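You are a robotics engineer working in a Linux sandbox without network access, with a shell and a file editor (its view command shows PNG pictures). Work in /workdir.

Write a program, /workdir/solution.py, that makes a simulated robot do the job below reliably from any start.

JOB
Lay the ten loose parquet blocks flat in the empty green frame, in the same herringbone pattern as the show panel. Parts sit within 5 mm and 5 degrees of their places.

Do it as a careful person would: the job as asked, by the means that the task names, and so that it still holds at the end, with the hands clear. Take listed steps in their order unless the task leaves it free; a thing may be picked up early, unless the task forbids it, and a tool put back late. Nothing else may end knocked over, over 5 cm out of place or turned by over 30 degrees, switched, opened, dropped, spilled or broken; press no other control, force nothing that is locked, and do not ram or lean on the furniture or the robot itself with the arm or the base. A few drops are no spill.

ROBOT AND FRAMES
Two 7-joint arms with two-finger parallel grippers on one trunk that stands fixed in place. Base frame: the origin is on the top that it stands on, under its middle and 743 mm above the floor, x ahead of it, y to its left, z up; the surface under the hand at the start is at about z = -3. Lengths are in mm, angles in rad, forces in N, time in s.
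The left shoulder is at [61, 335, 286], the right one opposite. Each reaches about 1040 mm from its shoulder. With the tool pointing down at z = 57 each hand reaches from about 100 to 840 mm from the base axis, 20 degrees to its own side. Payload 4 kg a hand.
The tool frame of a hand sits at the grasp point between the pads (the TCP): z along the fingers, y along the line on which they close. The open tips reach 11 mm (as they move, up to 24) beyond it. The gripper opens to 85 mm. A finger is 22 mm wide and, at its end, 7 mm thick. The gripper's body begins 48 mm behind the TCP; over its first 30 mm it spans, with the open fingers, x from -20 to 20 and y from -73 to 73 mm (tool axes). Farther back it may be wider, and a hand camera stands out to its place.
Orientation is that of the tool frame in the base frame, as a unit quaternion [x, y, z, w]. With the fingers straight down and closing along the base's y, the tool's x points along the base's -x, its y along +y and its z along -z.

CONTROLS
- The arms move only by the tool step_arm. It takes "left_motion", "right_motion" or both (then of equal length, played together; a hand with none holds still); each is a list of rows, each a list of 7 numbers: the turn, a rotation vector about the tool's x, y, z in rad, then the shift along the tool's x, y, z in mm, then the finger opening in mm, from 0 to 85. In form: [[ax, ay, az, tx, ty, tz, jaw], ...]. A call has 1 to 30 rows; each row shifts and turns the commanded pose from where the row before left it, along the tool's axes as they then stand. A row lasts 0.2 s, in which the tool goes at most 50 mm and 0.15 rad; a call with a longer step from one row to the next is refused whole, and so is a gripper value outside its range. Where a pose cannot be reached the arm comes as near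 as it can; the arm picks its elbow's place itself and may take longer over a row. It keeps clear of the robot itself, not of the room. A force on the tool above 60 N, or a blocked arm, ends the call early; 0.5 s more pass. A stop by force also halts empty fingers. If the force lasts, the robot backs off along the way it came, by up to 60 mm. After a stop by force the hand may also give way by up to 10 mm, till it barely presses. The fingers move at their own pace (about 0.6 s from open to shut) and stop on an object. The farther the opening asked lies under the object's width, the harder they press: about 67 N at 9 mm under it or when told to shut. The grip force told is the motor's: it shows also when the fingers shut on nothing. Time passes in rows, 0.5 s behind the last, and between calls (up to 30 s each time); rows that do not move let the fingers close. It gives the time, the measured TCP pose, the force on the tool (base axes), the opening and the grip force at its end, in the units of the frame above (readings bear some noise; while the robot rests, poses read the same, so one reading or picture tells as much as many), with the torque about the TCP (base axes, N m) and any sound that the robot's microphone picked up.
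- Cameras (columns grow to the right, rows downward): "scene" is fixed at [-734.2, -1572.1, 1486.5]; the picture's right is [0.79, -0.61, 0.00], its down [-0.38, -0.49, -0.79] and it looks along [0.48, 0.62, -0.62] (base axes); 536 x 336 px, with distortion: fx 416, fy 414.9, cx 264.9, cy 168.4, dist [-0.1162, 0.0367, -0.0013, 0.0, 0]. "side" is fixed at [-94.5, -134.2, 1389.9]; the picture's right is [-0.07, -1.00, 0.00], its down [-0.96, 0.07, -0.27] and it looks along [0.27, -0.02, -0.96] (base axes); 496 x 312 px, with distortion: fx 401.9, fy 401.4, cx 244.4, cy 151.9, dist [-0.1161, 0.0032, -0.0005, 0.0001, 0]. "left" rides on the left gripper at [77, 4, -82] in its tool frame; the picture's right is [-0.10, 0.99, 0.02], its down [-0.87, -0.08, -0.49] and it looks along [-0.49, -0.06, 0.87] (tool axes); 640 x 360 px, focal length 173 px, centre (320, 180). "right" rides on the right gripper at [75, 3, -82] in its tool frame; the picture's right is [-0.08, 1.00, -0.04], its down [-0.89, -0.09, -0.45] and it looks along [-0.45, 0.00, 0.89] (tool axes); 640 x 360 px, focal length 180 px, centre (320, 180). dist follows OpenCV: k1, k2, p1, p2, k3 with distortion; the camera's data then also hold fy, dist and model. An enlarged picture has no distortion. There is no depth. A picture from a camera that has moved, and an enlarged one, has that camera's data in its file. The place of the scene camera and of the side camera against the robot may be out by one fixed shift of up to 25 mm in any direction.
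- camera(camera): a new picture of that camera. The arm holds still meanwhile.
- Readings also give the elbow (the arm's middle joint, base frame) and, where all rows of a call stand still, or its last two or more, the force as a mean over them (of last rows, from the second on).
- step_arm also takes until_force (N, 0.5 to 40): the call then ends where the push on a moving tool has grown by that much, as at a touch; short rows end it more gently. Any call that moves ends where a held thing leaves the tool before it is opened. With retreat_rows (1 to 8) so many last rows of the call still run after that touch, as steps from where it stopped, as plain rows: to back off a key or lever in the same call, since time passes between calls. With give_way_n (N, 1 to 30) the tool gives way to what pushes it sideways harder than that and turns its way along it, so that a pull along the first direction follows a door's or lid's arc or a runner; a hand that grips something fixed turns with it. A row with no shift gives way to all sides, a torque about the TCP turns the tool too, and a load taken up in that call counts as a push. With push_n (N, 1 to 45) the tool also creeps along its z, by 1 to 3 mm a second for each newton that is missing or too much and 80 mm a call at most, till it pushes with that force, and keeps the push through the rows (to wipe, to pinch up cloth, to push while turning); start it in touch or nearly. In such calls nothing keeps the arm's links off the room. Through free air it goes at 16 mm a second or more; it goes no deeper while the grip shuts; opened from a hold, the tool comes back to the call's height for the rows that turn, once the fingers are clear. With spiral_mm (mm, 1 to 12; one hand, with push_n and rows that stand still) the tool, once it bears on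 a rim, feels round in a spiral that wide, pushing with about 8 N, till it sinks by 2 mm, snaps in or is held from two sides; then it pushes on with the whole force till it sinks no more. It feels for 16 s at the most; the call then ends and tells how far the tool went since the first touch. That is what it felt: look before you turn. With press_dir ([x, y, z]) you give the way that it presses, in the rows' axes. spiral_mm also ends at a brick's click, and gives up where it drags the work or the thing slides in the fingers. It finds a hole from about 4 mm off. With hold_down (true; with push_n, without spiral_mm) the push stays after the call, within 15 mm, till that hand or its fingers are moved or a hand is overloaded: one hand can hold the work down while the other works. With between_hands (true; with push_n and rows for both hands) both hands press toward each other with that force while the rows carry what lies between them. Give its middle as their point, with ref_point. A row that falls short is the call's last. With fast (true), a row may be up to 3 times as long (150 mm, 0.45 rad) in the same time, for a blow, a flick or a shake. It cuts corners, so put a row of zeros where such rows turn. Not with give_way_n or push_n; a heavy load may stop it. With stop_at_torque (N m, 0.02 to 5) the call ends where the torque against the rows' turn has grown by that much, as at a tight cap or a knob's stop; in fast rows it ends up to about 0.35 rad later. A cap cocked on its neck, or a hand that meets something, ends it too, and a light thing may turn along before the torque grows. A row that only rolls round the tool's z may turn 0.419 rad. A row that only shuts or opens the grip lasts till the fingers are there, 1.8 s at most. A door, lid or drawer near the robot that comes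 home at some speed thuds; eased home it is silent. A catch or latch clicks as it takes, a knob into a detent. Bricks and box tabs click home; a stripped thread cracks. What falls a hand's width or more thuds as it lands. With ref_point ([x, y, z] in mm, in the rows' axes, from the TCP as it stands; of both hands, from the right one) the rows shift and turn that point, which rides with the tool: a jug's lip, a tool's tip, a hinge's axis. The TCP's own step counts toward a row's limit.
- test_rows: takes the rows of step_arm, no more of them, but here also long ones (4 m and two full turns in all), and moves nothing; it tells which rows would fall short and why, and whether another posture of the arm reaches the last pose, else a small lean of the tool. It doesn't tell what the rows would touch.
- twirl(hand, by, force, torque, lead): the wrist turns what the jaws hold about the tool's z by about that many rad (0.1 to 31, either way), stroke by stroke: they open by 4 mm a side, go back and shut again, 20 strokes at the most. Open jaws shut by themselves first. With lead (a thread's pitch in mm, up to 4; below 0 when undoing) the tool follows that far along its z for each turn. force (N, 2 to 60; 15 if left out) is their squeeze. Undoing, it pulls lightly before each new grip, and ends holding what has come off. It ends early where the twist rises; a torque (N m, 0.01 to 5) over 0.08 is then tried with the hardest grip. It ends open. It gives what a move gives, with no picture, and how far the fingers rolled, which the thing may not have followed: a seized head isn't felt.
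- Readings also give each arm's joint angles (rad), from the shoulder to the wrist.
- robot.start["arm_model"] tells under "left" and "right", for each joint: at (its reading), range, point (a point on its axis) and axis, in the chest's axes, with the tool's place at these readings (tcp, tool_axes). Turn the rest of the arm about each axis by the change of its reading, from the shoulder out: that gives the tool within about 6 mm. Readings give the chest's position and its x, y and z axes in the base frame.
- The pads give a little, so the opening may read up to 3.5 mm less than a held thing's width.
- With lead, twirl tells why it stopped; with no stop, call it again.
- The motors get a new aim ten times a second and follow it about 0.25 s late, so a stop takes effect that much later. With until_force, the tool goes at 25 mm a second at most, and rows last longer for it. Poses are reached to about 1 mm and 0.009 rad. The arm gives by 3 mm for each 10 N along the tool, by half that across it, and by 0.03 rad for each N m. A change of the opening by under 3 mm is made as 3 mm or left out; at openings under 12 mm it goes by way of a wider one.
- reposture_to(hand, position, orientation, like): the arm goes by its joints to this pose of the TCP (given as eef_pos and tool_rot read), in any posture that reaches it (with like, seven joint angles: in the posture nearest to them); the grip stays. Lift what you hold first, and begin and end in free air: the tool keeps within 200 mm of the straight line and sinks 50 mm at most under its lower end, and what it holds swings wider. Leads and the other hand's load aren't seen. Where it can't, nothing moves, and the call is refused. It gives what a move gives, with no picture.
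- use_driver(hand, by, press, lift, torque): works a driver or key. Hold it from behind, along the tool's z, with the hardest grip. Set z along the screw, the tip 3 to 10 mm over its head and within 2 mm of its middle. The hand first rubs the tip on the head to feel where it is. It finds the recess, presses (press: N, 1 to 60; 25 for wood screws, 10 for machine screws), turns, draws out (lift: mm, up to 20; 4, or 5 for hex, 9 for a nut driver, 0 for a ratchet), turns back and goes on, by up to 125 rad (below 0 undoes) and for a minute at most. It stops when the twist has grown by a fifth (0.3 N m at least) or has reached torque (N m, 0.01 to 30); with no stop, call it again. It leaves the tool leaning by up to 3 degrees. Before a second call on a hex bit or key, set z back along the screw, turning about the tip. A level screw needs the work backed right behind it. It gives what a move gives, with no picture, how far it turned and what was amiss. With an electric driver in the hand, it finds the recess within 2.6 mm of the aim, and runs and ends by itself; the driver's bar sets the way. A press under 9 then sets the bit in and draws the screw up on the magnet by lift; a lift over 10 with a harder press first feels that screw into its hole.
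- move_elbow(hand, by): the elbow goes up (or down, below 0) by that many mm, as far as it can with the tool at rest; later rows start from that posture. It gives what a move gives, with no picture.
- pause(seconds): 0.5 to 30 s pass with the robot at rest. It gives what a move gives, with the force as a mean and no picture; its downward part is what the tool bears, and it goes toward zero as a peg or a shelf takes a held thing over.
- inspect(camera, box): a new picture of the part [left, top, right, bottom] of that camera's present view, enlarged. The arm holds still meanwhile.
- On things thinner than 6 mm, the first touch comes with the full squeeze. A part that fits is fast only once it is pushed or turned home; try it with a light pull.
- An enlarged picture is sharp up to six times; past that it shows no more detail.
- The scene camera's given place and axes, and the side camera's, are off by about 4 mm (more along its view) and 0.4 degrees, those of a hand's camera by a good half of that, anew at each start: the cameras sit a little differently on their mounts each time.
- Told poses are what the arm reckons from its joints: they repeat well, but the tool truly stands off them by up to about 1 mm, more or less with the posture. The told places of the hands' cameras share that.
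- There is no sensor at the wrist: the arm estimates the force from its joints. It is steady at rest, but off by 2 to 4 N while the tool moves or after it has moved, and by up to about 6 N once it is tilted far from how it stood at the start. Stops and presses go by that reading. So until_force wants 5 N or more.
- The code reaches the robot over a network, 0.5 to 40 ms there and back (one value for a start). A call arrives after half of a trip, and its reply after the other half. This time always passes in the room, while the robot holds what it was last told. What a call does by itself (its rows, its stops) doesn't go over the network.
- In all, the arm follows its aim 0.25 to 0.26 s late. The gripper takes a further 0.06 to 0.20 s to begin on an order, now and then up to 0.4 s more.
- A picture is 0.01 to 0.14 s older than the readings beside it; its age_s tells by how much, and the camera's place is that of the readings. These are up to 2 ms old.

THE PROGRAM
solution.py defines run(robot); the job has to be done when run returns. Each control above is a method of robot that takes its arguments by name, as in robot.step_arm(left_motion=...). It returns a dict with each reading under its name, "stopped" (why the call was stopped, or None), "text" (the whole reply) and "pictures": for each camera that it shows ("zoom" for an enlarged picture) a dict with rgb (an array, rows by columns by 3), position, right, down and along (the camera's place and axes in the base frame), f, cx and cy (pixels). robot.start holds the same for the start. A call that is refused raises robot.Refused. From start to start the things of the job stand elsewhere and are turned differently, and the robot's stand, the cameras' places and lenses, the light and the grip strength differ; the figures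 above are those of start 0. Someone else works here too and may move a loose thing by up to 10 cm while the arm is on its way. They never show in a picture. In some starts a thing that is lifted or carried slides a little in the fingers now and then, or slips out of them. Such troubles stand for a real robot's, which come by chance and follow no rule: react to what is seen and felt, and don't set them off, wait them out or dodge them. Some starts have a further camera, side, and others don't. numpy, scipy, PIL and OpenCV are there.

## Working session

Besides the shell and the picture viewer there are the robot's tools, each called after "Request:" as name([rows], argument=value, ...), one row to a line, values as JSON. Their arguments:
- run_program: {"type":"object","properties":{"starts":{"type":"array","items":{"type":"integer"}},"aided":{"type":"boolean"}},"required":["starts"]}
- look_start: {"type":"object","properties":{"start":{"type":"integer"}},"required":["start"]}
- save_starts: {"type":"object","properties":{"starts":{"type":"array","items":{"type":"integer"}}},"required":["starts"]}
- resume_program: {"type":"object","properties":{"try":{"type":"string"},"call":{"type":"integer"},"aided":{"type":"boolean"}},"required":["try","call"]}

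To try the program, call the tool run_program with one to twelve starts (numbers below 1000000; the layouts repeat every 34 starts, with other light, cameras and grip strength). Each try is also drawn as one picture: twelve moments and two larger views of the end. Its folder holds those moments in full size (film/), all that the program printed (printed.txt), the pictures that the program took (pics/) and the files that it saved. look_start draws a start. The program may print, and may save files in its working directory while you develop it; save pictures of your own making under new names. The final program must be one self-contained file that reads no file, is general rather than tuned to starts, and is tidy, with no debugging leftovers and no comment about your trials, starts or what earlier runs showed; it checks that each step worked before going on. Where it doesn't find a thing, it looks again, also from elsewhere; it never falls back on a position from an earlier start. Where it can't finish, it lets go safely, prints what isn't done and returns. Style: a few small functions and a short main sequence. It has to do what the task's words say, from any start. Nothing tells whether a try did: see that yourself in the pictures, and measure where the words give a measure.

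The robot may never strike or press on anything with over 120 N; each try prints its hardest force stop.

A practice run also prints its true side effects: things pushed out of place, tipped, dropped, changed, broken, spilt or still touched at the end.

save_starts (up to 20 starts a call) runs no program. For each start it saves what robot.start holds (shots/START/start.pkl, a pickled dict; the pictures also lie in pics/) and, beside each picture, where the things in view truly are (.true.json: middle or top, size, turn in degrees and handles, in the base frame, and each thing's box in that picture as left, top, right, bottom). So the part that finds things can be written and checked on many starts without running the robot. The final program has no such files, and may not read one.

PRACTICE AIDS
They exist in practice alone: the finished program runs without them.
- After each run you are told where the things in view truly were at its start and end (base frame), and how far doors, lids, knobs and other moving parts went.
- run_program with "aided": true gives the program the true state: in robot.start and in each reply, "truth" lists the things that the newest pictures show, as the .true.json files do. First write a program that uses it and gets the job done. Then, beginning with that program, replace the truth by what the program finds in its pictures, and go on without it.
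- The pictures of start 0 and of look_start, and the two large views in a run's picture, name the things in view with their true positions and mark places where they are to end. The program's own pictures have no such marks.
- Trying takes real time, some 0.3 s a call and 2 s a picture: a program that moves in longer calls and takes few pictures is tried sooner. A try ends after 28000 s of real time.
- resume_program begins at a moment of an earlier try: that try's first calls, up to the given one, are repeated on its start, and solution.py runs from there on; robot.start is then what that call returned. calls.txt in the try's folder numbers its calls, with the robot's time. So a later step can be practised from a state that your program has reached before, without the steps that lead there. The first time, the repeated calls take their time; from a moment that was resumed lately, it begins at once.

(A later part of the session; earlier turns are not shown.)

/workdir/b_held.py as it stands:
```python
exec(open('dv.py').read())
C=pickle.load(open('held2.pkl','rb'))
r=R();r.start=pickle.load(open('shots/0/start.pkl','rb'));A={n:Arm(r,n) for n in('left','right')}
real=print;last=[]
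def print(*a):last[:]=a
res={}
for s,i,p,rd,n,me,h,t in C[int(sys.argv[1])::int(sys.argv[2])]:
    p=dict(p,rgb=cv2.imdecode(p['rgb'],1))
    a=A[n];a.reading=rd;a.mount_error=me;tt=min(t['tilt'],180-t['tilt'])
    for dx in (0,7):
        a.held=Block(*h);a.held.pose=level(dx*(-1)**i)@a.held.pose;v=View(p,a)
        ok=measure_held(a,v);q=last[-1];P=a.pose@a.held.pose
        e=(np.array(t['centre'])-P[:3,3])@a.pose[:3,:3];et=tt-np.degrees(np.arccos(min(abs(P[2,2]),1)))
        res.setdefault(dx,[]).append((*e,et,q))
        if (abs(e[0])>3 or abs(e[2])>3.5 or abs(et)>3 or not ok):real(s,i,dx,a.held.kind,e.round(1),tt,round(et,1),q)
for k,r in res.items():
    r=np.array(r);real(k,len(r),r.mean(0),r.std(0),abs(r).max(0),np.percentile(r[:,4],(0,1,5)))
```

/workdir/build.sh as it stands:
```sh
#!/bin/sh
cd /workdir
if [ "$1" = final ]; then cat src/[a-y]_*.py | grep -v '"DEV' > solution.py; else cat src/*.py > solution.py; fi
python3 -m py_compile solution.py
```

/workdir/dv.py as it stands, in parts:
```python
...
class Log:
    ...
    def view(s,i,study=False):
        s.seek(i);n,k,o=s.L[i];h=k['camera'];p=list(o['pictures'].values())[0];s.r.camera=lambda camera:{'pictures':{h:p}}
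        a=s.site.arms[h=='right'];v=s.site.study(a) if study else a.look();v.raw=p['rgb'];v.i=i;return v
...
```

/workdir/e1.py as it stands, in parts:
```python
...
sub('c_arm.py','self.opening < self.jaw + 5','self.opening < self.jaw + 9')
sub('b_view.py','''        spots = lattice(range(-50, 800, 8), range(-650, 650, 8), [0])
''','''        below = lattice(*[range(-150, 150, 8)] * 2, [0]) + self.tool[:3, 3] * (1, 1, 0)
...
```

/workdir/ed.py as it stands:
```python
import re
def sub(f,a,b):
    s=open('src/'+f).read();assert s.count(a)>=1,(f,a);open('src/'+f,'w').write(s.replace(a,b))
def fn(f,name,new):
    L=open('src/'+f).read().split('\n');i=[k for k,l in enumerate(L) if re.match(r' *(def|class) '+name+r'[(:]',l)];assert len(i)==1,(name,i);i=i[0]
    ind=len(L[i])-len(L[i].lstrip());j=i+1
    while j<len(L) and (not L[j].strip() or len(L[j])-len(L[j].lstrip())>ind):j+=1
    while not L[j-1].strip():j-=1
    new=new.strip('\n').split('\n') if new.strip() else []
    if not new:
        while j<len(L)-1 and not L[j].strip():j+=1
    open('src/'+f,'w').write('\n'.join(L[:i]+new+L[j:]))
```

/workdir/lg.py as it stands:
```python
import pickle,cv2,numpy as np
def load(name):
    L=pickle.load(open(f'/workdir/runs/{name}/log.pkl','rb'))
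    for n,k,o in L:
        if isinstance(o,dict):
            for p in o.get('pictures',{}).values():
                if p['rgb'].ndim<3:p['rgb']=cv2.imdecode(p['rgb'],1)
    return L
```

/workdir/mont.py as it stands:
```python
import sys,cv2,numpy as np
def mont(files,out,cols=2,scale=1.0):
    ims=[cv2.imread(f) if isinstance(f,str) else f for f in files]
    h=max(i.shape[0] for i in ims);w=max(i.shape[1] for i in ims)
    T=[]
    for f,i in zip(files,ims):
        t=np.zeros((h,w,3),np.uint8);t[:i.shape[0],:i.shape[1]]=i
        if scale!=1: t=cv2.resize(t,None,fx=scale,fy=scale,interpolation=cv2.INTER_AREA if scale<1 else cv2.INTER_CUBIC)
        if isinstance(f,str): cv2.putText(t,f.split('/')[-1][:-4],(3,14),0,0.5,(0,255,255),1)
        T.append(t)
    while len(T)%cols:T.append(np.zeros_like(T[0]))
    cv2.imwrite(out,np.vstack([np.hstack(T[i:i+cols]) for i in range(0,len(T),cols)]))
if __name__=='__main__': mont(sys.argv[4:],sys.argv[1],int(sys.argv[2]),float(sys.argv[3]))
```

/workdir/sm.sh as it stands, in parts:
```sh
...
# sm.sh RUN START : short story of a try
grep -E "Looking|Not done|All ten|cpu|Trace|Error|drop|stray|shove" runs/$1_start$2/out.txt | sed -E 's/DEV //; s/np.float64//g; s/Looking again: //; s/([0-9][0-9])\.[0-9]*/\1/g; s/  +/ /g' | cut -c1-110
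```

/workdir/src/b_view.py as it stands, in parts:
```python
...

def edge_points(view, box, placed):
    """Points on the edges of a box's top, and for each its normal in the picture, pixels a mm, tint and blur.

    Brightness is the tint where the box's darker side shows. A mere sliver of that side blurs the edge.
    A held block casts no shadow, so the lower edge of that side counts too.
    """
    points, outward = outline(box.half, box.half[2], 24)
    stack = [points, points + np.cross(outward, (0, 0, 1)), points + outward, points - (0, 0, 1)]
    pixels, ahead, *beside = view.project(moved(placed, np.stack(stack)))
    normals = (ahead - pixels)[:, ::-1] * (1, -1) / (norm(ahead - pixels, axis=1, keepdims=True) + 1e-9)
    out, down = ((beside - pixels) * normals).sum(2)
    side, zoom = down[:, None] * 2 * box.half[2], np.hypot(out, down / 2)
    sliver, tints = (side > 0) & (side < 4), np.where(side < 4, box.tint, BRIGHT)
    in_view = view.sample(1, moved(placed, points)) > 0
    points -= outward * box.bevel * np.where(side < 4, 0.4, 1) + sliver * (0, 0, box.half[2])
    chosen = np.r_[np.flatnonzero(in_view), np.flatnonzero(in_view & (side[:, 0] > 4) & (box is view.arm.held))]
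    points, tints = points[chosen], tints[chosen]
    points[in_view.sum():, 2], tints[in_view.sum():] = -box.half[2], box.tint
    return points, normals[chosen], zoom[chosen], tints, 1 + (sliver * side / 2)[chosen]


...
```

```bash
cd /workdir && cat > e3.py <<'E'
from ed import *
sub('b_view.py','''    points -= outward * box.bevel * np.where(side < 4, 0.4, 1) + sliver * (0, 0, box.half[2])
    chosen = np.r_[np.flatnonzero(in_view), np.flatnonzero(in_view & (side[:, 0] > 4) & (box is view.arm.held))]
    points, tints = points[chosen], tints[chosen]
    points[in_view.sum():, 2], tints[in_view.sum():] = -box.half[2], box.tint
    return points, normals[chosen], zoom[chosen], tints, 1 + (sliver * side / 2)[chosen]
''','''    upper = points - outward * box.bevel * np.where(side < 4, 0.4, 1) - sliver * (0, 0, box.half[2])
    lower = points * (1, 1, -1) + (0, 0, box.bevel)
    shown = np.r_[in_view, in_view & (side[:, 0] > 4) & (box is view.arm.held)]
    blur = 1 + sliver * side / 2
    return [np.concatenate(pair)[shown]
            for pair in ((upper, lower), (normals, normals), (zoom, zoom), (tints, 0 * tints + box.tint), (blur, blur))]
''')
E
python3 e3.py; export OMP_NUM_THREADS=1 OPENBLAS_NUM_THREADS=1; time (python3 b_held.py 0 2 > o0.txt & python3 b_held.py 1 2 > o1.txt; wait); cat o0.txt o1.txt
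```

```text
012_12 149 0 (1, False) [ 3.   0.1 -4.9] 0 -3.9 0.84
012_12 149 7 (1, False) [ 2.9  0.1 -4.7] 0 -3.8 0.84
012_12 446 0 (1, False) [ 1.7 -0.1  1.1] 0 -4.6 0.56
012_12 446 7 (1, False) [ 1.6 -0.1  1.4] 0 -4.6 0.55
012_14 467 7 (1, False) [ 1.2 -0.2 -3.2] 0 -3.5 0.78
012_14 486 0 (1, False) [ 1.1  0.  -1. ] 0 -5.0 0.85
012_14 486 7 (1, False) [ 1.1  0.1 -0.9] 0 -5.0 0.85
012_17 154 0 (1, False) [ 2.6  0.1 -3.5] 0 -1.7 0.85
012_17 154 7 (1, False) [ 2.8  0.2 -3.9] 0 -1.8 0.81
012_17 293 0 (1, False) [ 3.2  0.9 -2.5] 0 -2.9 0.85
012_18 557 0 (1, False) [ 1.5 -1.  -3.8] 1 -1.5 0.89
012_18 557 7 (1, False) [ 1.5 -0.9 -3.8] 1 -1.5 0.88
012_20 153 0 (1, False) [ 3.   0.5 -4.2] 1 -2.1 0.88
012_20 153 7 (1, False) [ 3.2  0.6 -4.3] 1 -2.2 0.87
012_20 193 7 (1, False) [ 3.1 -0.5 -3.1] 1 -1.1 0.85
012_22 108 7 (3, True) [-5.   0.5  2.5] 5 -1.8 0.88
012_22 372 0 (1, False) [-1.9 -0.3  0.7] 22 3.4 0.64
012_22 430 0 (1, False) [ 1.5  0.2 -3.5] 0 -1.7 0.9
012_22 430 7 (1, False) [ 1.9  0.2 -3.9] 0 -1.9 0.86
013_11 98 0 (3, False) [-6.4 -0.7  4.6] 0 -1.1 0.84
013_11 98 7 (3, False) [-6.5 -0.6  4. ] 0 -0.1 0.86
013_13 296 7 (1, False) [ 2.7 -0.8 -4.1] 0 -2.8 0.82
013_24 93 0 (1, False) [ 3.1 -0.3 -3.1] 1 -0.6 0.88
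013_24 93 7 (1, False) [ 3.5 -0.1 -4.2] 1 -0.7 0.86
013_26 416 0 (3, False) [0.5 0.3 3.4] 10 6.8 0.7
013_26 416 7 (3, False) [-0.4  0.4  3.7] 10 6.4 0.71
013_27 95 0 (1, False) [ 5.6  0.8 -6.4] 0 -3.6 0.86
013_27 95 7 (1, False) [ 5.3  0.8 -6.1] 0 -3.3 0.87
013_27 115 7 (1, False) [ 2.6 -0.7 -3.6] 1 0.6 0.94
013_30 120 7 (1, False) [ 2.5  0.1 -4.4] 0 -2.8 0.85
013_4 211 7 (1, False) [ 3.1 -0.1 -3.8] 0 -2.7 0.85
0 250 [ 0.58  0.06 -0.56 -0.48  0.89] [1.24 0.68 1.46 1.07 0.07] [6.36 3.22 6.4  6.84 0.99] [0.56 0.64 0.74]
7 250 [ 0.6   0.06 -0.58 -0.49  0.87] [1.29 0.67 1.5  1.06 0.07] [6.49 3.21 6.06 6.35 0.98] [0.55 0.62 0.72]
012_12 151 0 (1, False) [ 3.7 -0.  -3.4] 1 -1.8 0.83
012_12 151 7 (1, False) [ 3.8  0.1 -3.6] 1 -1.9 0.83
012_12 375 0 (1, False) [ 3.1 -0.2 -3.1] 1 -1.3 0.86
012_12 375 7 (1, False) [ 3.1 -0.2 -3.2] 1 -1.3 0.86
012_12 467 0 (1, False) [ 3.2  1.1 -3.1] 0 -2.4 0.87
012_12 467 7 (1, False) [ 3.2  1.1 -3.2] 0 -2.4 0.86
012_14 151 0 (1, False) [ 1.4 -0.4 -3.5] 0 -2.2 0.89
012_14 151 7 (1, False) [ 1.5 -0.5 -3.6] 0 -2.3 0.87
012_14 488 7 (1, False) [ 2.3 -0.2 -3.6] 0 -1.2 0.88
012_17 157 0 (1, False) [ 2.8  0.5 -1.4] 0 -5.0 0.88
012_17 157 7 (1, False) [ 3.4  0.9 -4.4] 0 -2.6 0.74
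012_17 355 0 (1, False) [ 3.1  0.9 -2.8] 0 -2.4 0.91
012_17 355 7 (1, False) [ 3.1  0.9 -2.8] 0 -2.4 0.9
012_18 555 0 (1, False) [ 1.2 -0.5 -3.5] 0 -3.3 0.85
012_18 555 7 (1, False) [ 1.2 -0.5 -3.6] 0 -3.3 0.85
012_18 677 0 (1, False) [ 3.1  0.1 -2.5] 0 -2.2 0.87
012_18 677 7 (1, False) [ 3.2  0.1 -2.6] 0 -2.3 0.87
012_19 134 0 (1, False) [ 1.8 -0.3 -1.7] 0 -3.8 0.86
012_19 134 7 (1, False) [ 1.8 -0.3 -1.6] 0 -3.8 0.85
012_20 150 7 (1, False) [ 2.1 -0.3 -3.7] 0 -1.0 0.9
012_20 191 0 (1, False) [ 2.5 -0.7 -3.6] 0 -2.8 0.88
012_20 191 7 (1, False) [ 2.6 -0.8 -3.6] 0 -2.7 0.9
012_20 210 0 (1, False) [ 1.9  0.1 -3.6] 0 -2.9 0.88
012_20 350 0 (1, False) [ 2.1  0.2 -3.7] 0 -2.1 0.9
012_20 350 7 (1, False) [ 2.5  0.1 -4.1] 0 -2.4 0.87
012_22 215 0 (1, False) [ 3.6 -0.6 -5.2] 0 -3.0 0.87
012_22 215 7 (1, False) [ 3.3 -0.6 -4.7] 0 -2.0 0.89
013_11 123 0 (1, False) [ 2.2 -0.2 -2.6] 0 -3.2 0.82
013_11 123 7 (1, False) [ 1.9 -0.3 -2.2] 0 -3.1 0.81
013_25 66 0 (3, False) [2.9 0.2 0.5] 0 -3.0 0.53
013_25 94 0 (1, False) [ 3.3  1.3 -2.6] 0 -1.7 0.89
013_25 94 7 (1, False) [ 3.2  1.4 -2.4] 0 -1.5 0.84
013_27 112 7 (1, False) [ 3.4 -0.6 -2.5] 0 -1.1 0.94
013_27 230 0 (1, False) [ 2.5  0.1 -3.5] 0 -2.9 0.83
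013_4 209 7 (1, False) [ 2.4 -0.5 -3.4] 0 -3.1 0.87
0 250 [ 0.62  0.09 -0.63 -0.64  0.9 ] [1.19 0.68 1.44 0.96 0.07] [3.68 2.41 5.21 4.99 1.  ] [0.53 0.59 0.76]
7 250 [ 0.55  0.09 -0.61 -0.64  0.88] [1.21 0.68 1.45 0.9  0.07] [3.81 2.55 4.72 3.81 0.98] [0.51 0.62 0.74]
real	1m31.172s
user	2m58.820s
sys	0m0.436s
```

```bash
cd /workdir && cp b_view.bak src/b_view.py && sed -i 's/edge_points/top_edges/' dv.py && ./build.sh && python3 -c "import solution" && grep -c "below = lattice" solution.py
```

```text
1
```

Request:
run_program(starts=[34,35,36,37,4,39,40,42,43,44,50,55], aided=true)

```text
start 34: the program ran to its end; ended at 455 s after 293 calls; force stops 0; side effects: none; picture: runs/014_start34/film.png
truly, at the start (base frame, mm): long smoked oak block middle [372.0, 160.0, 7.0], turned 90.0 degrees; long oak block middle [128.0, 152.0, 7.0], turned -39.0 degrees; long oak block middle [263.0, 181.0, 7.0], turned 72.0 degrees; short smoked oak block middle [182.0, -366.0, 7.0], turned 74.0 degrees; long oak block middle [598.0, 190.0, 7.0], turned 143.0 degrees; square smoked oak block middle [125.0, -532.0, 7.0], turned 175.0 degrees; square smoked oak block middle [499.0, -399.0, 7.0], turned -97.0 degrees; short smoked oak block middle [390.0, -381.0, 7.0], turned -38.0 degrees; long oak block middle [457.0, -266.0, 7.0], turned 103.0 degrees; long smoked oak block middle [391.0, -579.0, 7.0], turned -157.0 degrees; show panel middle [627.0, -177.0, 134.0], turned -93.0 degrees; parquet frame middle [287.0, -117.0, 9.0], turned -92.0 degrees; wax carton middle [672.0, 465.0, 55.0], turned -88.0 degrees; glide carton middle [638.0, -666.0, 27.0], turned -101.0 degrees
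truly, at the end (base frame, mm): long smoked oak block middle [314.0, -3.0, 19.0], turned -2.0 degrees; long oak block middle [220.0, -46.0, 19.0], turned -92.0 degrees; long oak block middle [264.0, -92.0, 19.0], turned 88.0 degrees; short smoked oak block middle [238.0, -183.0, 19.0], turned -2.0 degrees; long oak block middle [354.0, -188.0, 19.0], turned 88.0 degrees; square smoked oak block middle [356.0, -95.0, 19.0], turned 178.0 degrees; square smoked oak block middle [217.0, -137.0, 19.0], turned -2.0 degrees; short smoked oak block middle [334.0, -49.0, 19.0], turned -2.0 degrees; long oak block middle [308.0, -139.0, 19.0], turned 88.0 degrees; long smoked oak block middle [260.0, -230.0, 19.0], turned -2.0 degrees; show panel middle [627.0, -177.0, 134.0], turned -93.0 degrees; parquet frame middle [287.0, -117.0, 9.0], turned -92.0 degrees

start 35: the program ran to its end; ended at 646 s after 397 calls; force stops 0; side effects: none; picture: runs/014_start35/film.png
truly, at the start (base frame, mm): long smoked oak block middle [535.0, -345.0, 9.0], turned -20.0 degrees; long oak block middle [201.0, -459.0, 9.0], turned 2.0 degrees; long oak block middle [613.0, 282.0, 9.0], turned 67.0 degrees; short smoked oak block middle [398.0, 284.0, 9.0], turned -129.0 degrees; long oak block middle [296.0, -373.0, 9.0], turned 16.0 degrees; square smoked oak block middle [212.0, -244.0, 9.0], turned 47.0 degrees; square smoked oak block middle [126.0, -223.0, 9.0], turned 147.0 degrees; short smoked oak block middle [379.0, -257.0, 9.0], turned 110.0 degrees; long oak block middle [56.0, 185.0, 9.0], turned 25.0 degrees; long smoked oak block middle [233.0, 308.0, 9.0], turned -105.0 degrees; parquet frame middle [307.0, -16.0, 11.0], turned -93.0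 degrees; show panel middle [627.0, -25.0, 139.0], turned -92.0 degrees; glide carton middle [623.0, -612.0, 48.0], turned -141.0 degrees
truly, at the end (base frame, mm): long smoked oak block middle [274.0, -137.0, 22.0], turned -4.0 degrees; long oak block middle [329.0, -40.0, 22.0], turned 87.0 degrees; long oak block middle [377.0, -94.0, 22.0], turned 86.0 degrees; short smoked oak block middle [362.0, 57.0, 22.0], turned 177.0 degrees; long oak block middle [282.0, 12.0, 22.0], turned 87.0 degrees; square smoked oak block middle [382.0, 6.0, 22.0], turned -4.0 degrees; square smoked oak block middle [230.0, -35.0, 22.0], turned 177.0 degrees; short smoked oak block middle [252.0, -86.0, 22.0], turned 177.0 degrees; long oak block middle [236.0, 64.0, 22.0], turned -93.0 degrees; long smoked oak block middle [340.0, 108.0, 22.0], turned 177.0 degrees; parquet frame middle [307.0, -16.0, 11.0], turned -93.0 degrees; show panel middle [627.0, -25.0, 139.0], turned -92.0 degrees

start 36: the program ran to its end; ended at 525 s after 325 calls; force stops 0; side effects: none; picture: runs/014_start36/film.png
truly, at the start (base frame, mm): long smoked oak block middle [537.0, 333.0, 5.0], turned 101.0 degrees; long oak block middle [536.0, -259.0, 5.0], turned -68.0 degrees; long oak block middle [292.0, 315.0, 5.0], turned -101.0 degrees; short smoked oak block middle [384.0, -498.0, 5.0], turned 139.0 degrees; long oak block middle [380.0, -356.0, 5.0], turned 94.0 degrees; square smoked oak block middle [437.0, -200.0, 5.0], turned -106.0 degrees; square smoked oak block middle [174.0, -214.0, 5.0], turned 135.0 degrees; short smoked oak block middle [194.0, 292.0, 5.0], turned 13.0 degrees; long oak block middle [54.0, -101.0, 5.0], turned 176.0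 degrees; long smoked oak block middle [362.0, 361.0, 5.0], turned -100.0 degrees; show panel middle [596.0, 45.0, 128.0], turned -94.0 degrees; parquet frame middle [327.0, 43.0, 7.0], turned -86.0 degrees
truly, at the end (base frame, mm): long smoked oak block middle [312.0, -69.0, 16.0], turned 4.0 degrees; long oak block middle [302.0, 65.0, 16.0], turned -86.0 degrees; long oak block middle [349.0, 24.0, 16.0], turned -86.0 degrees; short smoked oak block middle [286.0, -25.0, 16.0], turned -176.0 degrees; long oak block middle [254.0, 106.0, 16.0], turned 94.0 degrees; square smoked oak block middle [261.0, 17.0, 16.0], turned 4.0 degrees; square smoked oak block middle [392.0, 72.0, 16.0], turned -176.0 degrees; short smoked oak block middle [367.0, 115.0, 16.0], turned 4.0 degrees; long oak block middle [398.0, -17.0, 16.0], turned -86.0 degrees; long smoked oak block middle [341.0, 158.0, 16.0], turned -176.0 degrees; show panel middle [596.0, 45.0, 128.0], turned -94.0 degrees; parquet frame middle [327.0, 43.0, 7.0], turned -86.0 degrees

start 37: the program ran to its end; ended at 835 s after 467 calls; force stops 0; side effects: none; picture: runs/014_start37/film.png
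truly, at the start (base frame, mm): long smoked oak block middle [186.0, 282.0, 3.0], turned -106.0 degrees; long oak block middle [115.0, -14.0, 3.0], turned 105.0 degrees; long oak block middle [733.0, -34.0, 3.0], turned 178.0 degrees; short smoked oak block middle [327.0, 241.0, 3.0], turned 121.0 degrees; long oak block middle [741.0, -100.0, 3.0], turned 179.0 degrees; square smoked oak block middle [199.0, 124.0, 3.0], turned 166.0 degrees; square smoked oak block middle [228.0, -221.0, 3.0], turned -30.0 degrees; short smoked oak block middle [225.0, 17.0, 3.0], turned -22.0 degrees; long oak block middle [781.0, -218.0, 3.0], turned 87.0 degrees; long smoked oak block middle [742.0, 98.0, 3.0], turned -93.0 degrees; show panel middle [472.0, -267.0, 132.0], turned 169.0 degrees; parquet frame middle [455.0, 7.0, 5.0], turned 173.0 degrees
truly, at the end (base frame, mm): long smoked oak block middle [567.0, -29.0, 15.0], turned -97.0 degrees; long oak block middle [432.0, -12.0, 15.0], turned 173.0 degrees; long oak block middle [532.0, 68.0, 15.0], turned 173.0 degrees; short smoked oak block middle [394.0, 61.0, 15.0], turned 83.0 degrees; long oak block middle [482.0, 29.0, 15.0], turned 173.0 degrees; square smoked oak block middle [442.0, 79.0, 15.0], turned 83.0 degrees; square smoked oak block middle [472.0, -64.0, 15.0], turned -97.0 degrees; short smoked oak block middle [520.0, -45.0, 15.0], turned 83.0 degrees; long oak block middle [382.0, -52.0, 15.0], turned -7.0 degrees; long smoked oak block middle [346.0, 44.0, 15.0], turned -97.0 degrees; show panel middle [472.0, -267.0, 132.0], turned 169.0 degrees; parquet frame middle [455.0, 7.0, 5.0], turned 173.0 degrees

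start 4: the program ran to its end; ended at 755 s after 428 calls; force stops 0; side effects: none; picture: runs/014_start4/film.png
truly, at the start (base frame, mm): long smoked oak block middle [244.0, 583.0, 5.0], turned 110.0 degrees; long oak block middle [4.0, 453.0, 5.0], turned 45.0 degrees; long oak block middle [142.0, 560.0, 5.0], turned -61.0 degrees; short smoked oak block middle [237.0, -39.0, 5.0], turned -96.0 degrees; long oak block middle [153.0, -118.0, 5.0], turned -82.0 degrees; square smoked oak block middle [355.0, 46.0, 5.0], turned -50.0 degrees; square smoked oak block middle [90.0, 100.0, 5.0], turned -73.0 degrees; short smoked oak block middle [550.0, -67.0, 5.0], turned -48.0 degrees; long oak block middle [385.0, 610.0, 5.0], turned -111.0 degrees; long smoked oak block middle [421.0, -104.0, 5.0], turned 82.0 degrees; show panel middle [579.0, 271.0, 133.0], turned -91.0 degrees; parquet frame middle [277.0, 254.0, 7.0], turned -84.0 degrees; wax carton middle [578.0, 884.0, 58.0], turned -80.0 degrees
truly, at the end (base frame, mm): long smoked oak block middle [264.0, 135.0, 17.0], turned 6.0 degrees; long oak block middle [355.0, 191.0, 17.0], turned -85.0 degrees; long oak block middle [249.0, 277.0, 17.0], turned -84.0 degrees; short smoked oak block middle [315.0, 332.0, 17.0], turned -174.0 degrees; long oak block middle [197.0, 319.0, 17.0], turned 96.0 degrees; square smoked oak block middle [207.0, 225.0, 17.0], turned 6.0 degrees; square smoked oak block middle [343.0, 288.0, 17.0], turned 6.0 degrees; short smoked oak block middle [236.0, 180.0, 17.0], turned -174.0 degrees; long oak block middle [301.0, 235.0, 17.0], turned -84.0 degrees; long smoked oak block middle [287.0, 377.0, 17.0], turned 6.0 degrees

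start 39: the program ran to its end; ended at 454 s after 289 calls; force stops 0; side effects: none; picture: runs/014_start39/film.png
truly, at the start (base frame, mm): long smoked oak block middle [220.0, -65.0, 2.0], turned -154.0 degrees; long oak block middle [301.0, -211.0, 2.0], turned -17.0 degrees; long oak block middle [304.0, 448.0, 2.0], turned 69.0 degrees; short smoked oak block middle [139.0, 46.0, 2.0], turned 84.0 degrees; long oak block middle [545.0, 356.0, 2.0], turned 134.0 degrees; square smoked oak block middle [100.0, -116.0, 2.0], turned -178.0 degrees; square smoked oak block middle [341.0, -67.0, 2.0], turned -113.0 degrees; short smoked oak block middle [-57.0, 94.0, 2.0], turned 54.0 degrees; long oak block middle [650.0, 424.0, 2.0], turned -100.0 degrees; long smoked oak block middle [561.0, 547.0, 2.0], turned -122.0 degrees; show panel middle [601.0, -72.0, 132.0], turned -139.0 degrees; parquet frame middle [380.0, 180.0, 4.0], turned -139.0 degrees
truly, at the end (base frame, mm): long smoked oak block middle [489.0, 244.0, 14.0], turned 131.0 degrees; long oak block middle [387.0, 286.0, 14.0], turned -139.0 degrees; long oak block middle [382.0, 217.0, 14.0], turned 41.0 degrees; short smoked oak block middle [469.0, 193.0, 14.0], turned 131.0 degrees; long oak block middle [378.0, 148.0, 14.0], turned 42.0 degrees; square smoked oak block middle [448.0, 144.0, 14.0], turned -49.0 degrees; square smoked oak block middle [313.0, 221.0, 14.0], turned -49.0 degrees; short smoked oak block middle [293.0, 170.0, 14.0], turned -49.0 degrees; long oak block middle [373.0, 76.0, 14.0], turned -139.0 degrees; long smoked oak block middle [270.0, 117.0, 14.0], turned 131.0 degrees; show panel middle [601.0, -72.0, 132.0], turned -139.0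 degrees

start 40: the program ran to its end; ended at 454 s after 296 calls; force stops 0; side effects: none; picture: runs/014_start40/film.png
truly, at the start (base frame, mm): long smoked oak block middle [529.0, 337.0, 11.0], turned -66.0 degrees; long oak block middle [213.0, 446.0, 11.0], turned -97.0 degrees; long oak block middle [226.0, -356.0, 11.0], turned -157.0 degrees; short smoked oak block middle [207.0, -133.0, 11.0], turned 89.0 degrees; long oak block middle [383.0, 356.0, 11.0], turned -89.0 degrees; square smoked oak block middle [79.0, -229.0, 11.0], turned 60.0 degrees; square smoked oak block middle [96.0, -126.0, 11.0], turned -26.0 degrees; short smoked oak block middle [287.0, 399.0, 11.0], turned -108.0 degrees; long oak block middle [244.0, -243.0, 11.0], turned 0.0 degrees; long smoked oak block middle [538.0, -197.0, 11.0], turned 13.0 degrees; show panel middle [635.0, 59.0, 128.0], turned -89.0 degrees; parquet frame middle [300.0, 106.0, 13.0], turned -93.0 degrees; glide carton middle [622.0, -486.0, 29.0], turned -70.0 degrees
truly, at the end (base frame, mm): long smoked oak block middle [266.0, -21.0, 24.0], turned 177.0 degrees; long oak block middle [323.0, 81.0, 24.0], turned -93.0 degrees; long oak block middle [372.0, 26.0, 24.0], turned -93.0 degrees; short smoked oak block middle [243.0, 34.0, 24.0], turned -3.0 degrees; long oak block middle [226.0, 189.0, 24.0], turned -93.0 degrees; square smoked oak block middle [377.0, 130.0, 24.0], turned -3.0 degrees; square smoked oak block middle [220.0, 86.0, 24.0], turned -3.0 degrees; short smoked oak block middle [354.0, 182.0, 24.0], turned 177.0 degrees; long oak block middle [274.0, 135.0, 24.0], turned 87.0 degrees; long smoked oak block middle [333.0, 235.0, 24.0],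 turned -3.0 degrees

start 42: the program ran to its end; ended at 465 s after 295 calls; force stops 0; side effects: none; picture: runs/014_start42/film.png
truly, at the start (base frame, mm): long smoked oak block middle [348.0, -77.0, 11.0], turned -97.0 degrees; long oak block middle [554.0, -41.0, 11.0], turned 4.0 degrees; long oak block middle [276.0, 508.0, 11.0], turned -76.0 degrees; short smoked oak block middle [186.0, -212.0, 11.0], turned 62.0 degrees; long oak block middle [362.0, 477.0, 11.0], turned -89.0 degrees; square smoked oak block middle [76.0, 117.0, 11.0], turned 163.0 degrees; square smoked oak block middle [435.0, -240.0, 11.0], turned -150.0 degrees; short smoked oak block middle [271.0, -74.0, 11.0], turned -87.0 degrees; long oak block middle [487.0, 483.0, 11.0], turned -6.0 degrees; long smoked oak block middle [163.0, 530.0, 11.0], turned -43.0 degrees; parquet frame middle [296.0, 201.0, 13.0], turned -89.0 degrees; show panel middle [631.0, 206.0, 138.0], turned -89.0 degrees; wax carton middle [652.0, 802.0, 68.0], turned 29.0 degrees
truly, at the end (base frame, mm): long smoked oak block middle [319.0, 331.0, 24.0], turned 1.0 degrees; long oak block middle [268.0, 228.0, 24.0], turned 91.0 degrees; long oak block middle [320.0, 178.0, 24.0], turned -89.0 degrees; short smoked oak block middle [245.0, 125.0, 24.0], turned 1.0 degrees; long oak block middle [216.0, 278.0, 24.0], turned -89.0 degrees; square smoked oak block middle [371.0, 230.0, 24.0], turned -179.0 degrees; square smoked oak block middle [218.0, 176.0, 24.0], turned -179.0 degrees; short smoked oak block middle [345.0, 281.0, 24.0], turned 1.0 degrees; long oak block middle [375.0, 127.0, 24.0], turned -89.0 degrees; long smoked oak block middle [271.0, 73.0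, 24.0], turned -179.0 degrees

start 43: the program ran to its end; ended at 839 s after 496 calls; force stops 0; side effects: none; picture: runs/014_start43/film.png
truly, at the start (base frame, mm): long smoked oak block middle [500.0, 301.0, 2.0], turned -174.0 degrees; long oak block middle [84.0, 155.0, 2.0], turned -179.0 degrees; long oak block middle [59.0, -209.0, 2.0], turned -2.0 degrees; short smoked oak block middle [196.0, 366.0, 2.0], turned 50.0 degrees; long oak block middle [404.0, 434.0, 2.0], turned 51.0 degrees; square smoked oak block middle [276.0, -318.0, 2.0], turned 63.0 degrees; square smoked oak block middle [194.0, -341.0, 2.0], turned 14.0 degrees; short smoked oak block middle [637.0, -234.0, 2.0], turned 158.0 degrees; long oak block middle [439.0, -189.0, 2.0], turned 5.0 degrees; long smoked oak block middle [392.0, -330.0, 2.0], turned -66.0 degrees; show panel middle [573.0, 46.0, 123.0], turned -85.0 degrees; parquet frame middle [315.0, 12.0, 4.0], turned -87.0 degrees
truly, at the end (base frame, mm): long smoked oak block middle [295.0, -111.0, 15.0], turned 3.0 degrees; long oak block middle [238.0, 83.0, 15.0], turned -87.0 degrees; long oak block middle [391.0, -56.0, 15.0], turned 93.0 degrees; short smoked oak block middle [269.0, -61.0, 15.0], turned 3.0 degrees; long oak block middle [288.0, 37.0, 15.0], turned 93.0 degrees; square smoked oak block middle [242.0, -14.0, 15.0], turned 3.0 degrees; square smoked oak block middle [385.0, 42.0, 15.0], turned -177.0 degrees; short smoked oak block middle [361.0, 89.0, 15.0], turned -177.0 degrees; long oak block middle [339.0, -9.0, 15.0], turned 93.0 degrees; long smoked oak block middle [333.0, 136.0, 15.0], turned 3.0 degrees; show panel middle [573.0, 46.0, 123.0],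 turned -85.0 degrees; parquet frame middle [315.0, 12.0, 4.0], turned -87.0 degrees

start 44: the program ran to its end; ended at 607 s after 347 calls; force stops 0; side effects: none; picture: runs/014_start44/film.png
truly, at the start (base frame, mm): long smoked oak block middle [427.0, 483.0, 3.0], turned -146.0 degrees; long oak block middle [547.0, 105.0, 3.0], turned 50.0 degrees; long oak block middle [546.0, 257.0, 3.0], turned -166.0 degrees; short smoked oak block middle [52.0, 154.0, 3.0], turned 108.0 degrees; long oak block middle [167.0, -118.0, 3.0], turned 38.0 degrees; square smoked oak block middle [151.0, -7.0, 3.0], turned -73.0 degrees; square smoked oak block middle [316.0, -109.0, 3.0], turned -52.0 degrees; short smoked oak block middle [757.0, 192.0, 3.0], turned -5.0 degrees; long oak block middle [198.0, -297.0, 3.0], turned 47.0 degrees; long smoked oak block middle [-33.0, -138.0, 3.0], turned -152.0 degrees; show panel middle [531.0, -148.0, 132.0], turned -137.0 degrees; parquet frame middle [321.0, 116.0, 5.0], turned -139.0 degrees
truly, at the end (base frame, mm): long smoked oak block middle [429.0, 178.0, 15.0], turned 131.0 degrees; long oak block middle [320.0, 86.0, 15.0], turned 41.0 degrees; long oak block middle [325.0, 153.0, 15.0], turned -139.0 degrees; short smoked oak block middle [238.0, 109.0, 15.0], turned 131.0 degrees; long oak block middle [330.0, 220.0, 15.0], turned 41.0 degrees; square smoked oak block middle [258.0, 158.0, 15.0], turned -49.0 degrees; square smoked oak block middle [388.0, 82.0, 15.0], turned -49.0 degrees; short smoked oak block middle [408.0, 131.0, 15.0], turned -49.0 degrees; long oak block middle [316.0, 19.0, 15.0], turned 41.0 degrees; long smoked oak block middle [217.0, 60.0,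 15.0], turned -49.0 degrees; show panel middle [531.0, -148.0, 132.0], turned -137.0 degrees

start 50: the program ran to its end; ended at 752 s after 400 calls; force stops 0; side effects: none; picture: runs/014_start50/film.png
truly, at the start (base frame, mm): long smoked oak block middle [183.0, -219.0, 5.0], turned 120.0 degrees; long oak block middle [776.0, 83.0, 5.0], turned -161.0 degrees; long oak block middle [210.0, 50.0, 5.0], turned -3.0 degrees; short smoked oak block middle [351.0, 214.0, 5.0], turned 50.0 degrees; long oak block middle [729.0, 246.0, 5.0], turned 20.0 degrees; square smoked oak block middle [113.0, 159.0, 5.0], turned 9.0 degrees; square smoked oak block middle [92.0, 17.0, 5.0], turned -22.0 degrees; short smoked oak block middle [651.0, -284.0, 5.0], turned 80.0 degrees; long oak block middle [195.0, -34.0, 5.0], turned 174.0 degrees; long smoked oak block middle [769.0, -37.0, 5.0], turned 136.0 degrees; show panel middle [440.0, -251.0, 121.0], turned 176.0 degrees; parquet frame middle [480.0, -14.0, 7.0], turned 177.0 degrees
truly, at the end (base frame, mm): long smoked oak block middle [369.0, 15.0, 17.0], turned -93.0 degrees; long oak block middle [458.0, -35.0, 17.0], turned 177.0 degrees; long oak block middle [554.0, 52.0, 17.0], turned -3.0 degrees; short smoked oak block middle [549.0, -63.0, 17.0], turned 87.0 degrees; long oak block middle [408.0, -81.0, 17.0], turned -3.0 degrees; square smoked oak block middle [462.0, 56.0, 17.0], turned -93.0 degrees; square smoked oak block middle [502.0, -83.0, 17.0], turned -93.0 degrees; short smoked oak block middle [416.0, 35.0, 17.0], turned 87.0 degrees; long oak block middle [506.0, 9.0, 17.0], turned 177.0 degrees; long smoked oak block middle [595.0, -42.0, 17.0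], turned 87.0 degrees; show panel middle [440.0, -251.0, 121.0], turned 176.0 degrees; parquet frame middle [480.0, -14.0, 7.0], turned 177.0 degrees

start 55: the program ran to its end; ended at 849 s after 473 calls; force stops 0; side effects: none; picture: runs/014_start55/film.png
truly, at the start (base frame, mm): long smoked oak block middle [147.0, -139.0, 10.0], turned 79.0 degrees; long oak block middle [152.0, 466.0, 10.0], turned 92.0 degrees; long oak block middle [619.0, 11.0, 10.0], turned 171.0 degrees; short smoked oak block middle [405.0, -69.0, 10.0], turned 127.0 degrees; long oak block middle [453.0, 546.0, 10.0], turned -111.0 degrees; square smoked oak block middle [257.0, -94.0, 10.0], turned 74.0 degrees; square smoked oak block middle [93.0, 56.0, 10.0], turned -123.0 degrees; short smoked oak block middle [255.0, 46.0, 10.0], turned -93.0 degrees; long oak block middle [670.0, 492.0, 10.0], turned -72.0 degrees; long smoked oak block middle [335.0, 598.0, 10.0], turned -4.0 degrees; parquet frame middle [394.0, 293.0, 12.0], turned -95.0 degrees; show panel middle [687.0, 216.0, 128.0], turned -98.0 degrees
truly, at the end (base frame, mm): long smoked oak block middle [361.0, 181.0, 22.0], turned -5.0 degrees; long oak block middle [414.0, 270.0, 22.0], turned 85.0 degrees; long oak block middle [459.0, 218.0, 22.0], turned -95.0 degrees; short smoked oak block middle [446.0, 360.0, 22.0], turned 175.0 degrees; long oak block middle [330.0, 369.0, 22.0], turned -95.0 degrees; square smoked oak block middle [322.0, 277.0, 22.0], turned 175.0 degrees; square smoked oak block middle [465.0, 312.0, 22.0], turned -5.0 degrees; short smoked oak block middle [341.0, 229.0, 22.0], turned -5.0 degrees; long oak block middle [372.0, 319.0, 22.0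], turned -95.0 degrees; long smoked oak block middle [428.0, 408.0, 22.0], turned -5.0 degrees
```

```bash
cd /workdir && python3 res.py 014; cat res.py; grep -l Traceback runs/014_*/out.txt; tail -qn2 runs/014_*/out.txt | paste - -
```

```text
4 10 [2.7 1.  0. ] drift 1.0 OK aside 1 shove 0 ['52:a block slipped out of the left ', '169:the right arm refused: it found ', '265:a block slipped out of the right']
34 10 [2.2 0.  0. ] drift 0.0 OK aside 0 shove 0 []
35 10 [2.9 1.  0. ] drift 0.0 OK aside 2 shove 0 ['265:a block slipped out of the right', '326:something is in the way of a blo']
36 10 [2.8 0.  0. ] drift 0.0 OK aside 0 shove 0 ['86:a block is not where it was']
37 10 [3.8 0.  0. ] drift 0.0 OK aside 2 shove 0 ['146:a block slipped out of the right', '185:a block slipped out of the left ', '288:a block slipped out of the left ', '404:a block slipped out of the right']
39 10 [3.6 1.  0. ] drift 0.0 OK aside 0 shove 0 []
40 10 [3.1 0.  0. ] drift 0.0 OK aside 0 shove 0 []
42 10 [3.3 0.  0. ] drift 0.0 OK aside 0 shove 0 []
43 10 [3.4 0.  0. ] drift 0.0 OK aside 5 shove 0 ['41:a block slipped out of the right', '171:the right arm refused: it found ', '314:a block slipped out of the left ', '410:something is in the way of a blo', '418:the table was not felt where a b', '423:the table was not felt where a b']
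44 10 [2.8 0.  0. ] drift 2.0 OK aside 0 shove 0 ['54:no clear way was found for the r', '132:a block is not where it was']
50 10 [3.2 0.  0. ] drift 0.0 OK aside 0 shove 3 []
55 10 [2.6 0.  0. ] drift 0.0 OK aside 2 shove 3 ['43:the right arm refused: it found ', '136:a block is not where it was', '220:a block slipped out of the left ']
# res.py RUN : per start, worst true offset of the laid blocks from the nominal pattern, frame drift, setbacks
exec(open('dv.py').read())
for d in sorted(glob.glob(f'runs/{sys.argv[1]}_start*'),key=lambda d:int(d[14:])):
    L=pickle.load(open(d+'/log.pkl','rb'));C=[o for n,k,o in L if n=='camera'];s=C[-1]['state']
    fr=[t for o in C for t in o.get('truth',[]) if 'frame' in t['name']]
    T={tuple(t['centre']):t for o in C[-6:] for t in o['truth'] if 'block' in t['name']}.values()
    F=level(*fr[-1]['centre'][:2],0,yaw_of(s['frame']));e=[]
    for t in T:
        c=moved(inv(F),np.array([t['centre']],float))[0,:2]/(24*s['scale']);e.append((norm(c-c.round())*24*s['scale'],abs((t['yaw']-fr[-1]['yaw']+45)%90-45),min(t['tilt'],180-t['tilt'])))
    txt=open(d+'/out.txt').read()
    print(d[14:],len(e),np.max(e,0).round(1),'drift',norm(np.subtract(fr[0]['centre'],fr[-1]['centre'])).round(),'OK' if 'All ten' in txt else 'FAIL','aside',txt.count('aside'),'shove',txt.count('DEV shove'),[f'{a}:{b[:32]}' for a,b in re.findall(r'\[(\d+)\] Looking again: (.*)',txt)][:6])
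[293] All ten blocks are laid as the panel shows.	[293] cpu 47
[397] All ten blocks are laid as the panel shows.	[397] cpu 74
[325] All ten blocks are laid as the panel shows.	[325] cpu 59
[467] All ten blocks are laid as the panel shows.	[467] cpu 111
[289] All ten blocks are laid as the panel shows.	[289] cpu 45
[428] All ten blocks are laid as the panel shows.	[428] cpu 86
[296] All ten blocks are laid as the panel shows.	[296] cpu 47
[295] All ten blocks are laid as the panel shows.	[295] cpu 44
[496] All ten blocks are laid as the panel shows.	[496] cpu 111
[347] All ten blocks are laid as the panel shows.	[347] cpu 74
[400] All ten blocks are laid as the panel shows.	[400] cpu 103
[473] All ten blocks are laid as the panel shows.	[473] cpu 110
```

View /workdir/runs/014_start42/film.png

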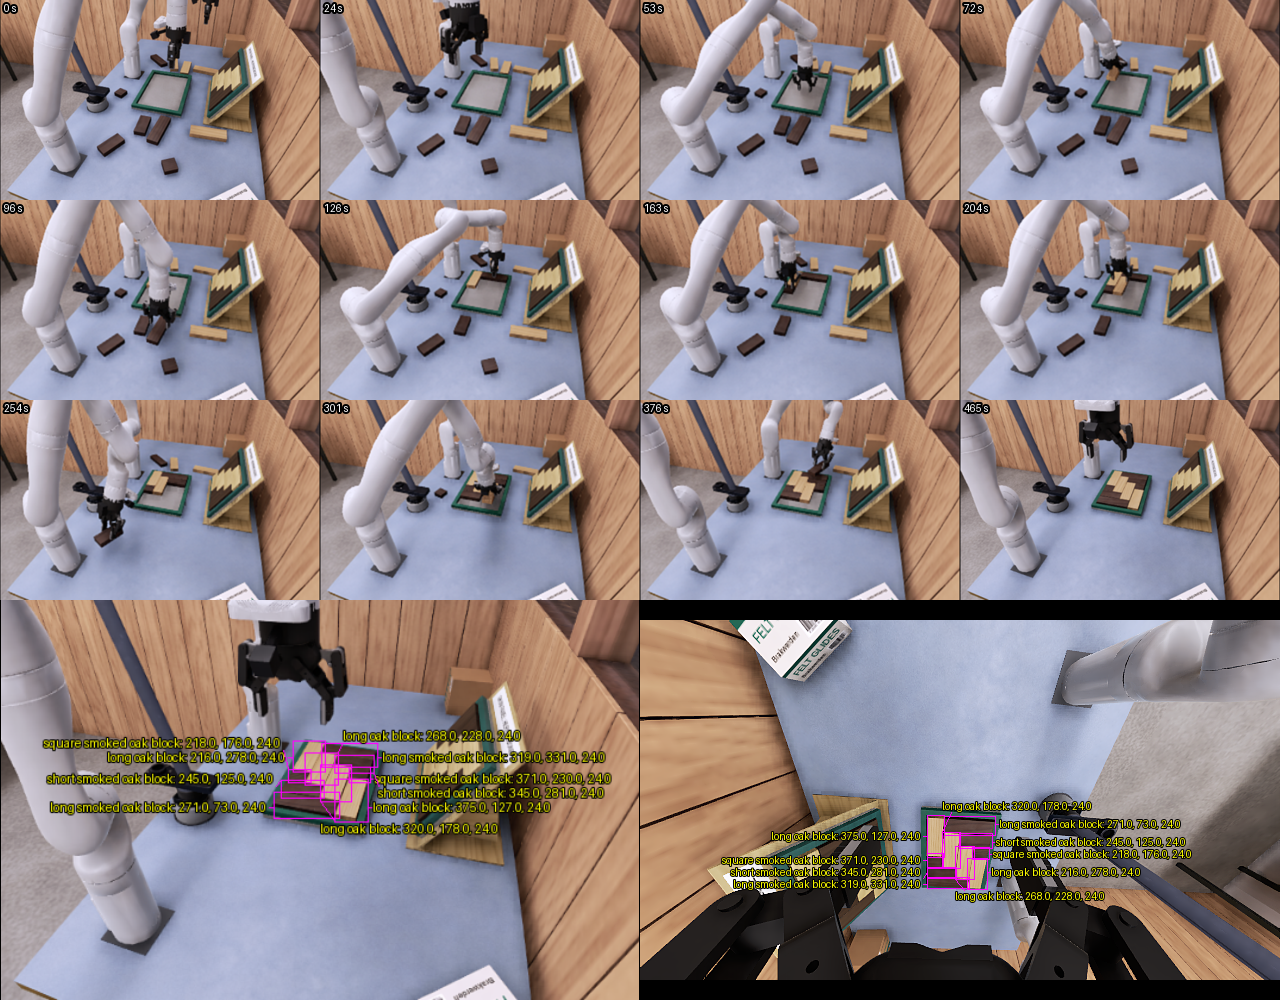

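```bash
cd /workdir && cat > t47.py <<'E'
exec(open('dv.py').read())
for d in sorted(glob.glob(f'runs/01[34]_start*')):
    L=pickle.load(open(d+'/log.pkl','rb'));last=None;out=[]
    for i,(n,k,o) in enumerate(L):
        if n!='camera':continue
        fr=[t for t in o.get('truth',[]) if 'frame' in t['name']]
        if fr and (fr[0]['centre'][:2],fr[0]['yaw'])!=last:last=(fr[0]['centre'][:2],fr[0]['yaw']);out.append((i,*map(int,last[0]),int(last[1])))
    if len(out)>1:print(d[5:],out)
E
python3 t47.py; w(){ sed 's/np.float64//g' runs/014_start$1/out.txt | awk -F'[][]' "\$2>=$2 && \$2<=$3" | grep -v "still\|wall"| cut -c1-140; echo; }; w 35 308 335; w 43 392 432; w 44 36 60;  w 55 25 45
```

```text
013_start11 [(6, 357, 35, -82), (203, 356, 35, -82)]
013_start4 [(6, 277, 254, -84), (134, 276, 255, -84)]
014_start4 [(6, 277, 254, -84), (416, 276, 255, -84)]
014_start44 [(7, 321, 116, -139), (183, 322, 118, -139)]
[310] DEV pick left (3, True) [ 340.  -300.     9.1] [-1.14 -0.12 -1.54] 1.0 [-0.  0.]
[318] DEV held [-0.14 -0.4   0.45] [-0.01  0.78 -0.12] 0.95
[318] DEV lay [71.89 73.56 23.96] [3.6  3.57] tips 14.6
[320] DEV held [-0.03  0.27  0.82] [0.01 0.24 0.07] 0.95
[322] DEV  shift [20.   20.   17.59] [20.19 20.12 17.  ] False [-3.4, 1.6, -3.0]
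[323] DEV  shift [-2.   -2.   17.59] [-1.92 -0.25 19.8 ] False [1.6, -1.2, -1.9]
[324] DEV  shift [-0.04  0.79 17.59] [-1.13 -0.1  19.  ] False [-1.2, 1.0, 0.0]
[325] DEV  shift [-0.04  0.79  9.13] [ 1.56  0.26 15.4 ] False [-2.6, 0.1, 7.3]
[326] Looking again: something is in the way of a block
[327] DEV aside [400. 270.]
[329] DEV held [-1.49 -0.03  2.51] [ 0.   -1.49  0.19] 0.91

[392] DEV  press 0.8
[396] DEV pick right (3, True) [  58.69 -208.28    2.3 ] [-2.19  0.23  0.26] 1.0 [-0.66  0.  ]
[404] DEV held [-5.02  0.34  1.81] [-0.08  0.95 -0.  ] 0.93
[404] DEV lay [70.56 72.2  23.52] [2.12 2.09] tips 11.6
[407] DEV held [-3.78  0.01  1.56] [-0.01  1.81  0.01] 0.75
[409] DEV  shift [15.   15.   17.32] [11.88 15.08 20.53] False [-1.7, 3.8, 7.7]
[410] Looking again: something is in the way of a block
[411] DEV aside [ 550. -270.]
[416] DEV held [-3.05 -0.04  0.91] [ 0.02  1.25 -0.02] 0.8
[418] Looking again: the table was not felt where a block was to be put down
[419] DEV aside [ 610. -300.]
[421] DEV held [ 0.78 -0.1   0.63] [0.02 0.76 0.01] 0.69
[423] Looking again: the table was not felt where a block was to be put down
[424] DEV aside [ 610. -240.]
[426] DEV held [ 3.47  0.25 -0.16] [-0.07 -1.37  0.02] 0.71

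[41] DEV held [ 0.49 -0.47  1.56] [-0.08  0.02  0.07] 0.9
[41] DEV lay [-71.92 -71.92  22.78] [0. 0.] tips 15.1
[44] DEV held [-0.05  0.09 -0.41] [-0.03 -0.01 -0.04] 0.95
[46] DEV  shift [15.  15.   2.5] [13.52 13.58  2.74] False [-0.3, 1.3, -1.0]
[47] DEV  shift [-0.7 -0.7  2.5] [-0.49  0.43  3.14] False [-0.8, -1.0, -2.1]
[48] DEV  shift [-0.19  0.73  2.5 ] [-0.46  1.07  3.84] False [-1.8, -0.7, -1.3]
[52] DEV  press 1.0
[54] Looking again: no clear way was found for the right arm

[29] DEV height error -2.153760614729732
[33] DEV pick right (3, True) [453.59 543.81   9.25] [ 0.81 -0.02 -0.57] 1.0 [0.66 0.  ]
[41] DEV held [-1.01  0.29  0.56] [-0.07  0.07  0.09] 0.97
[41] DEV lay [-70.64 -70.64  22.38] [inf 0.5] tips 14.0
[43] Looking again: the right arm refused: it found no way there; nothing moved
[43] DEV aside [220. 240.]
```

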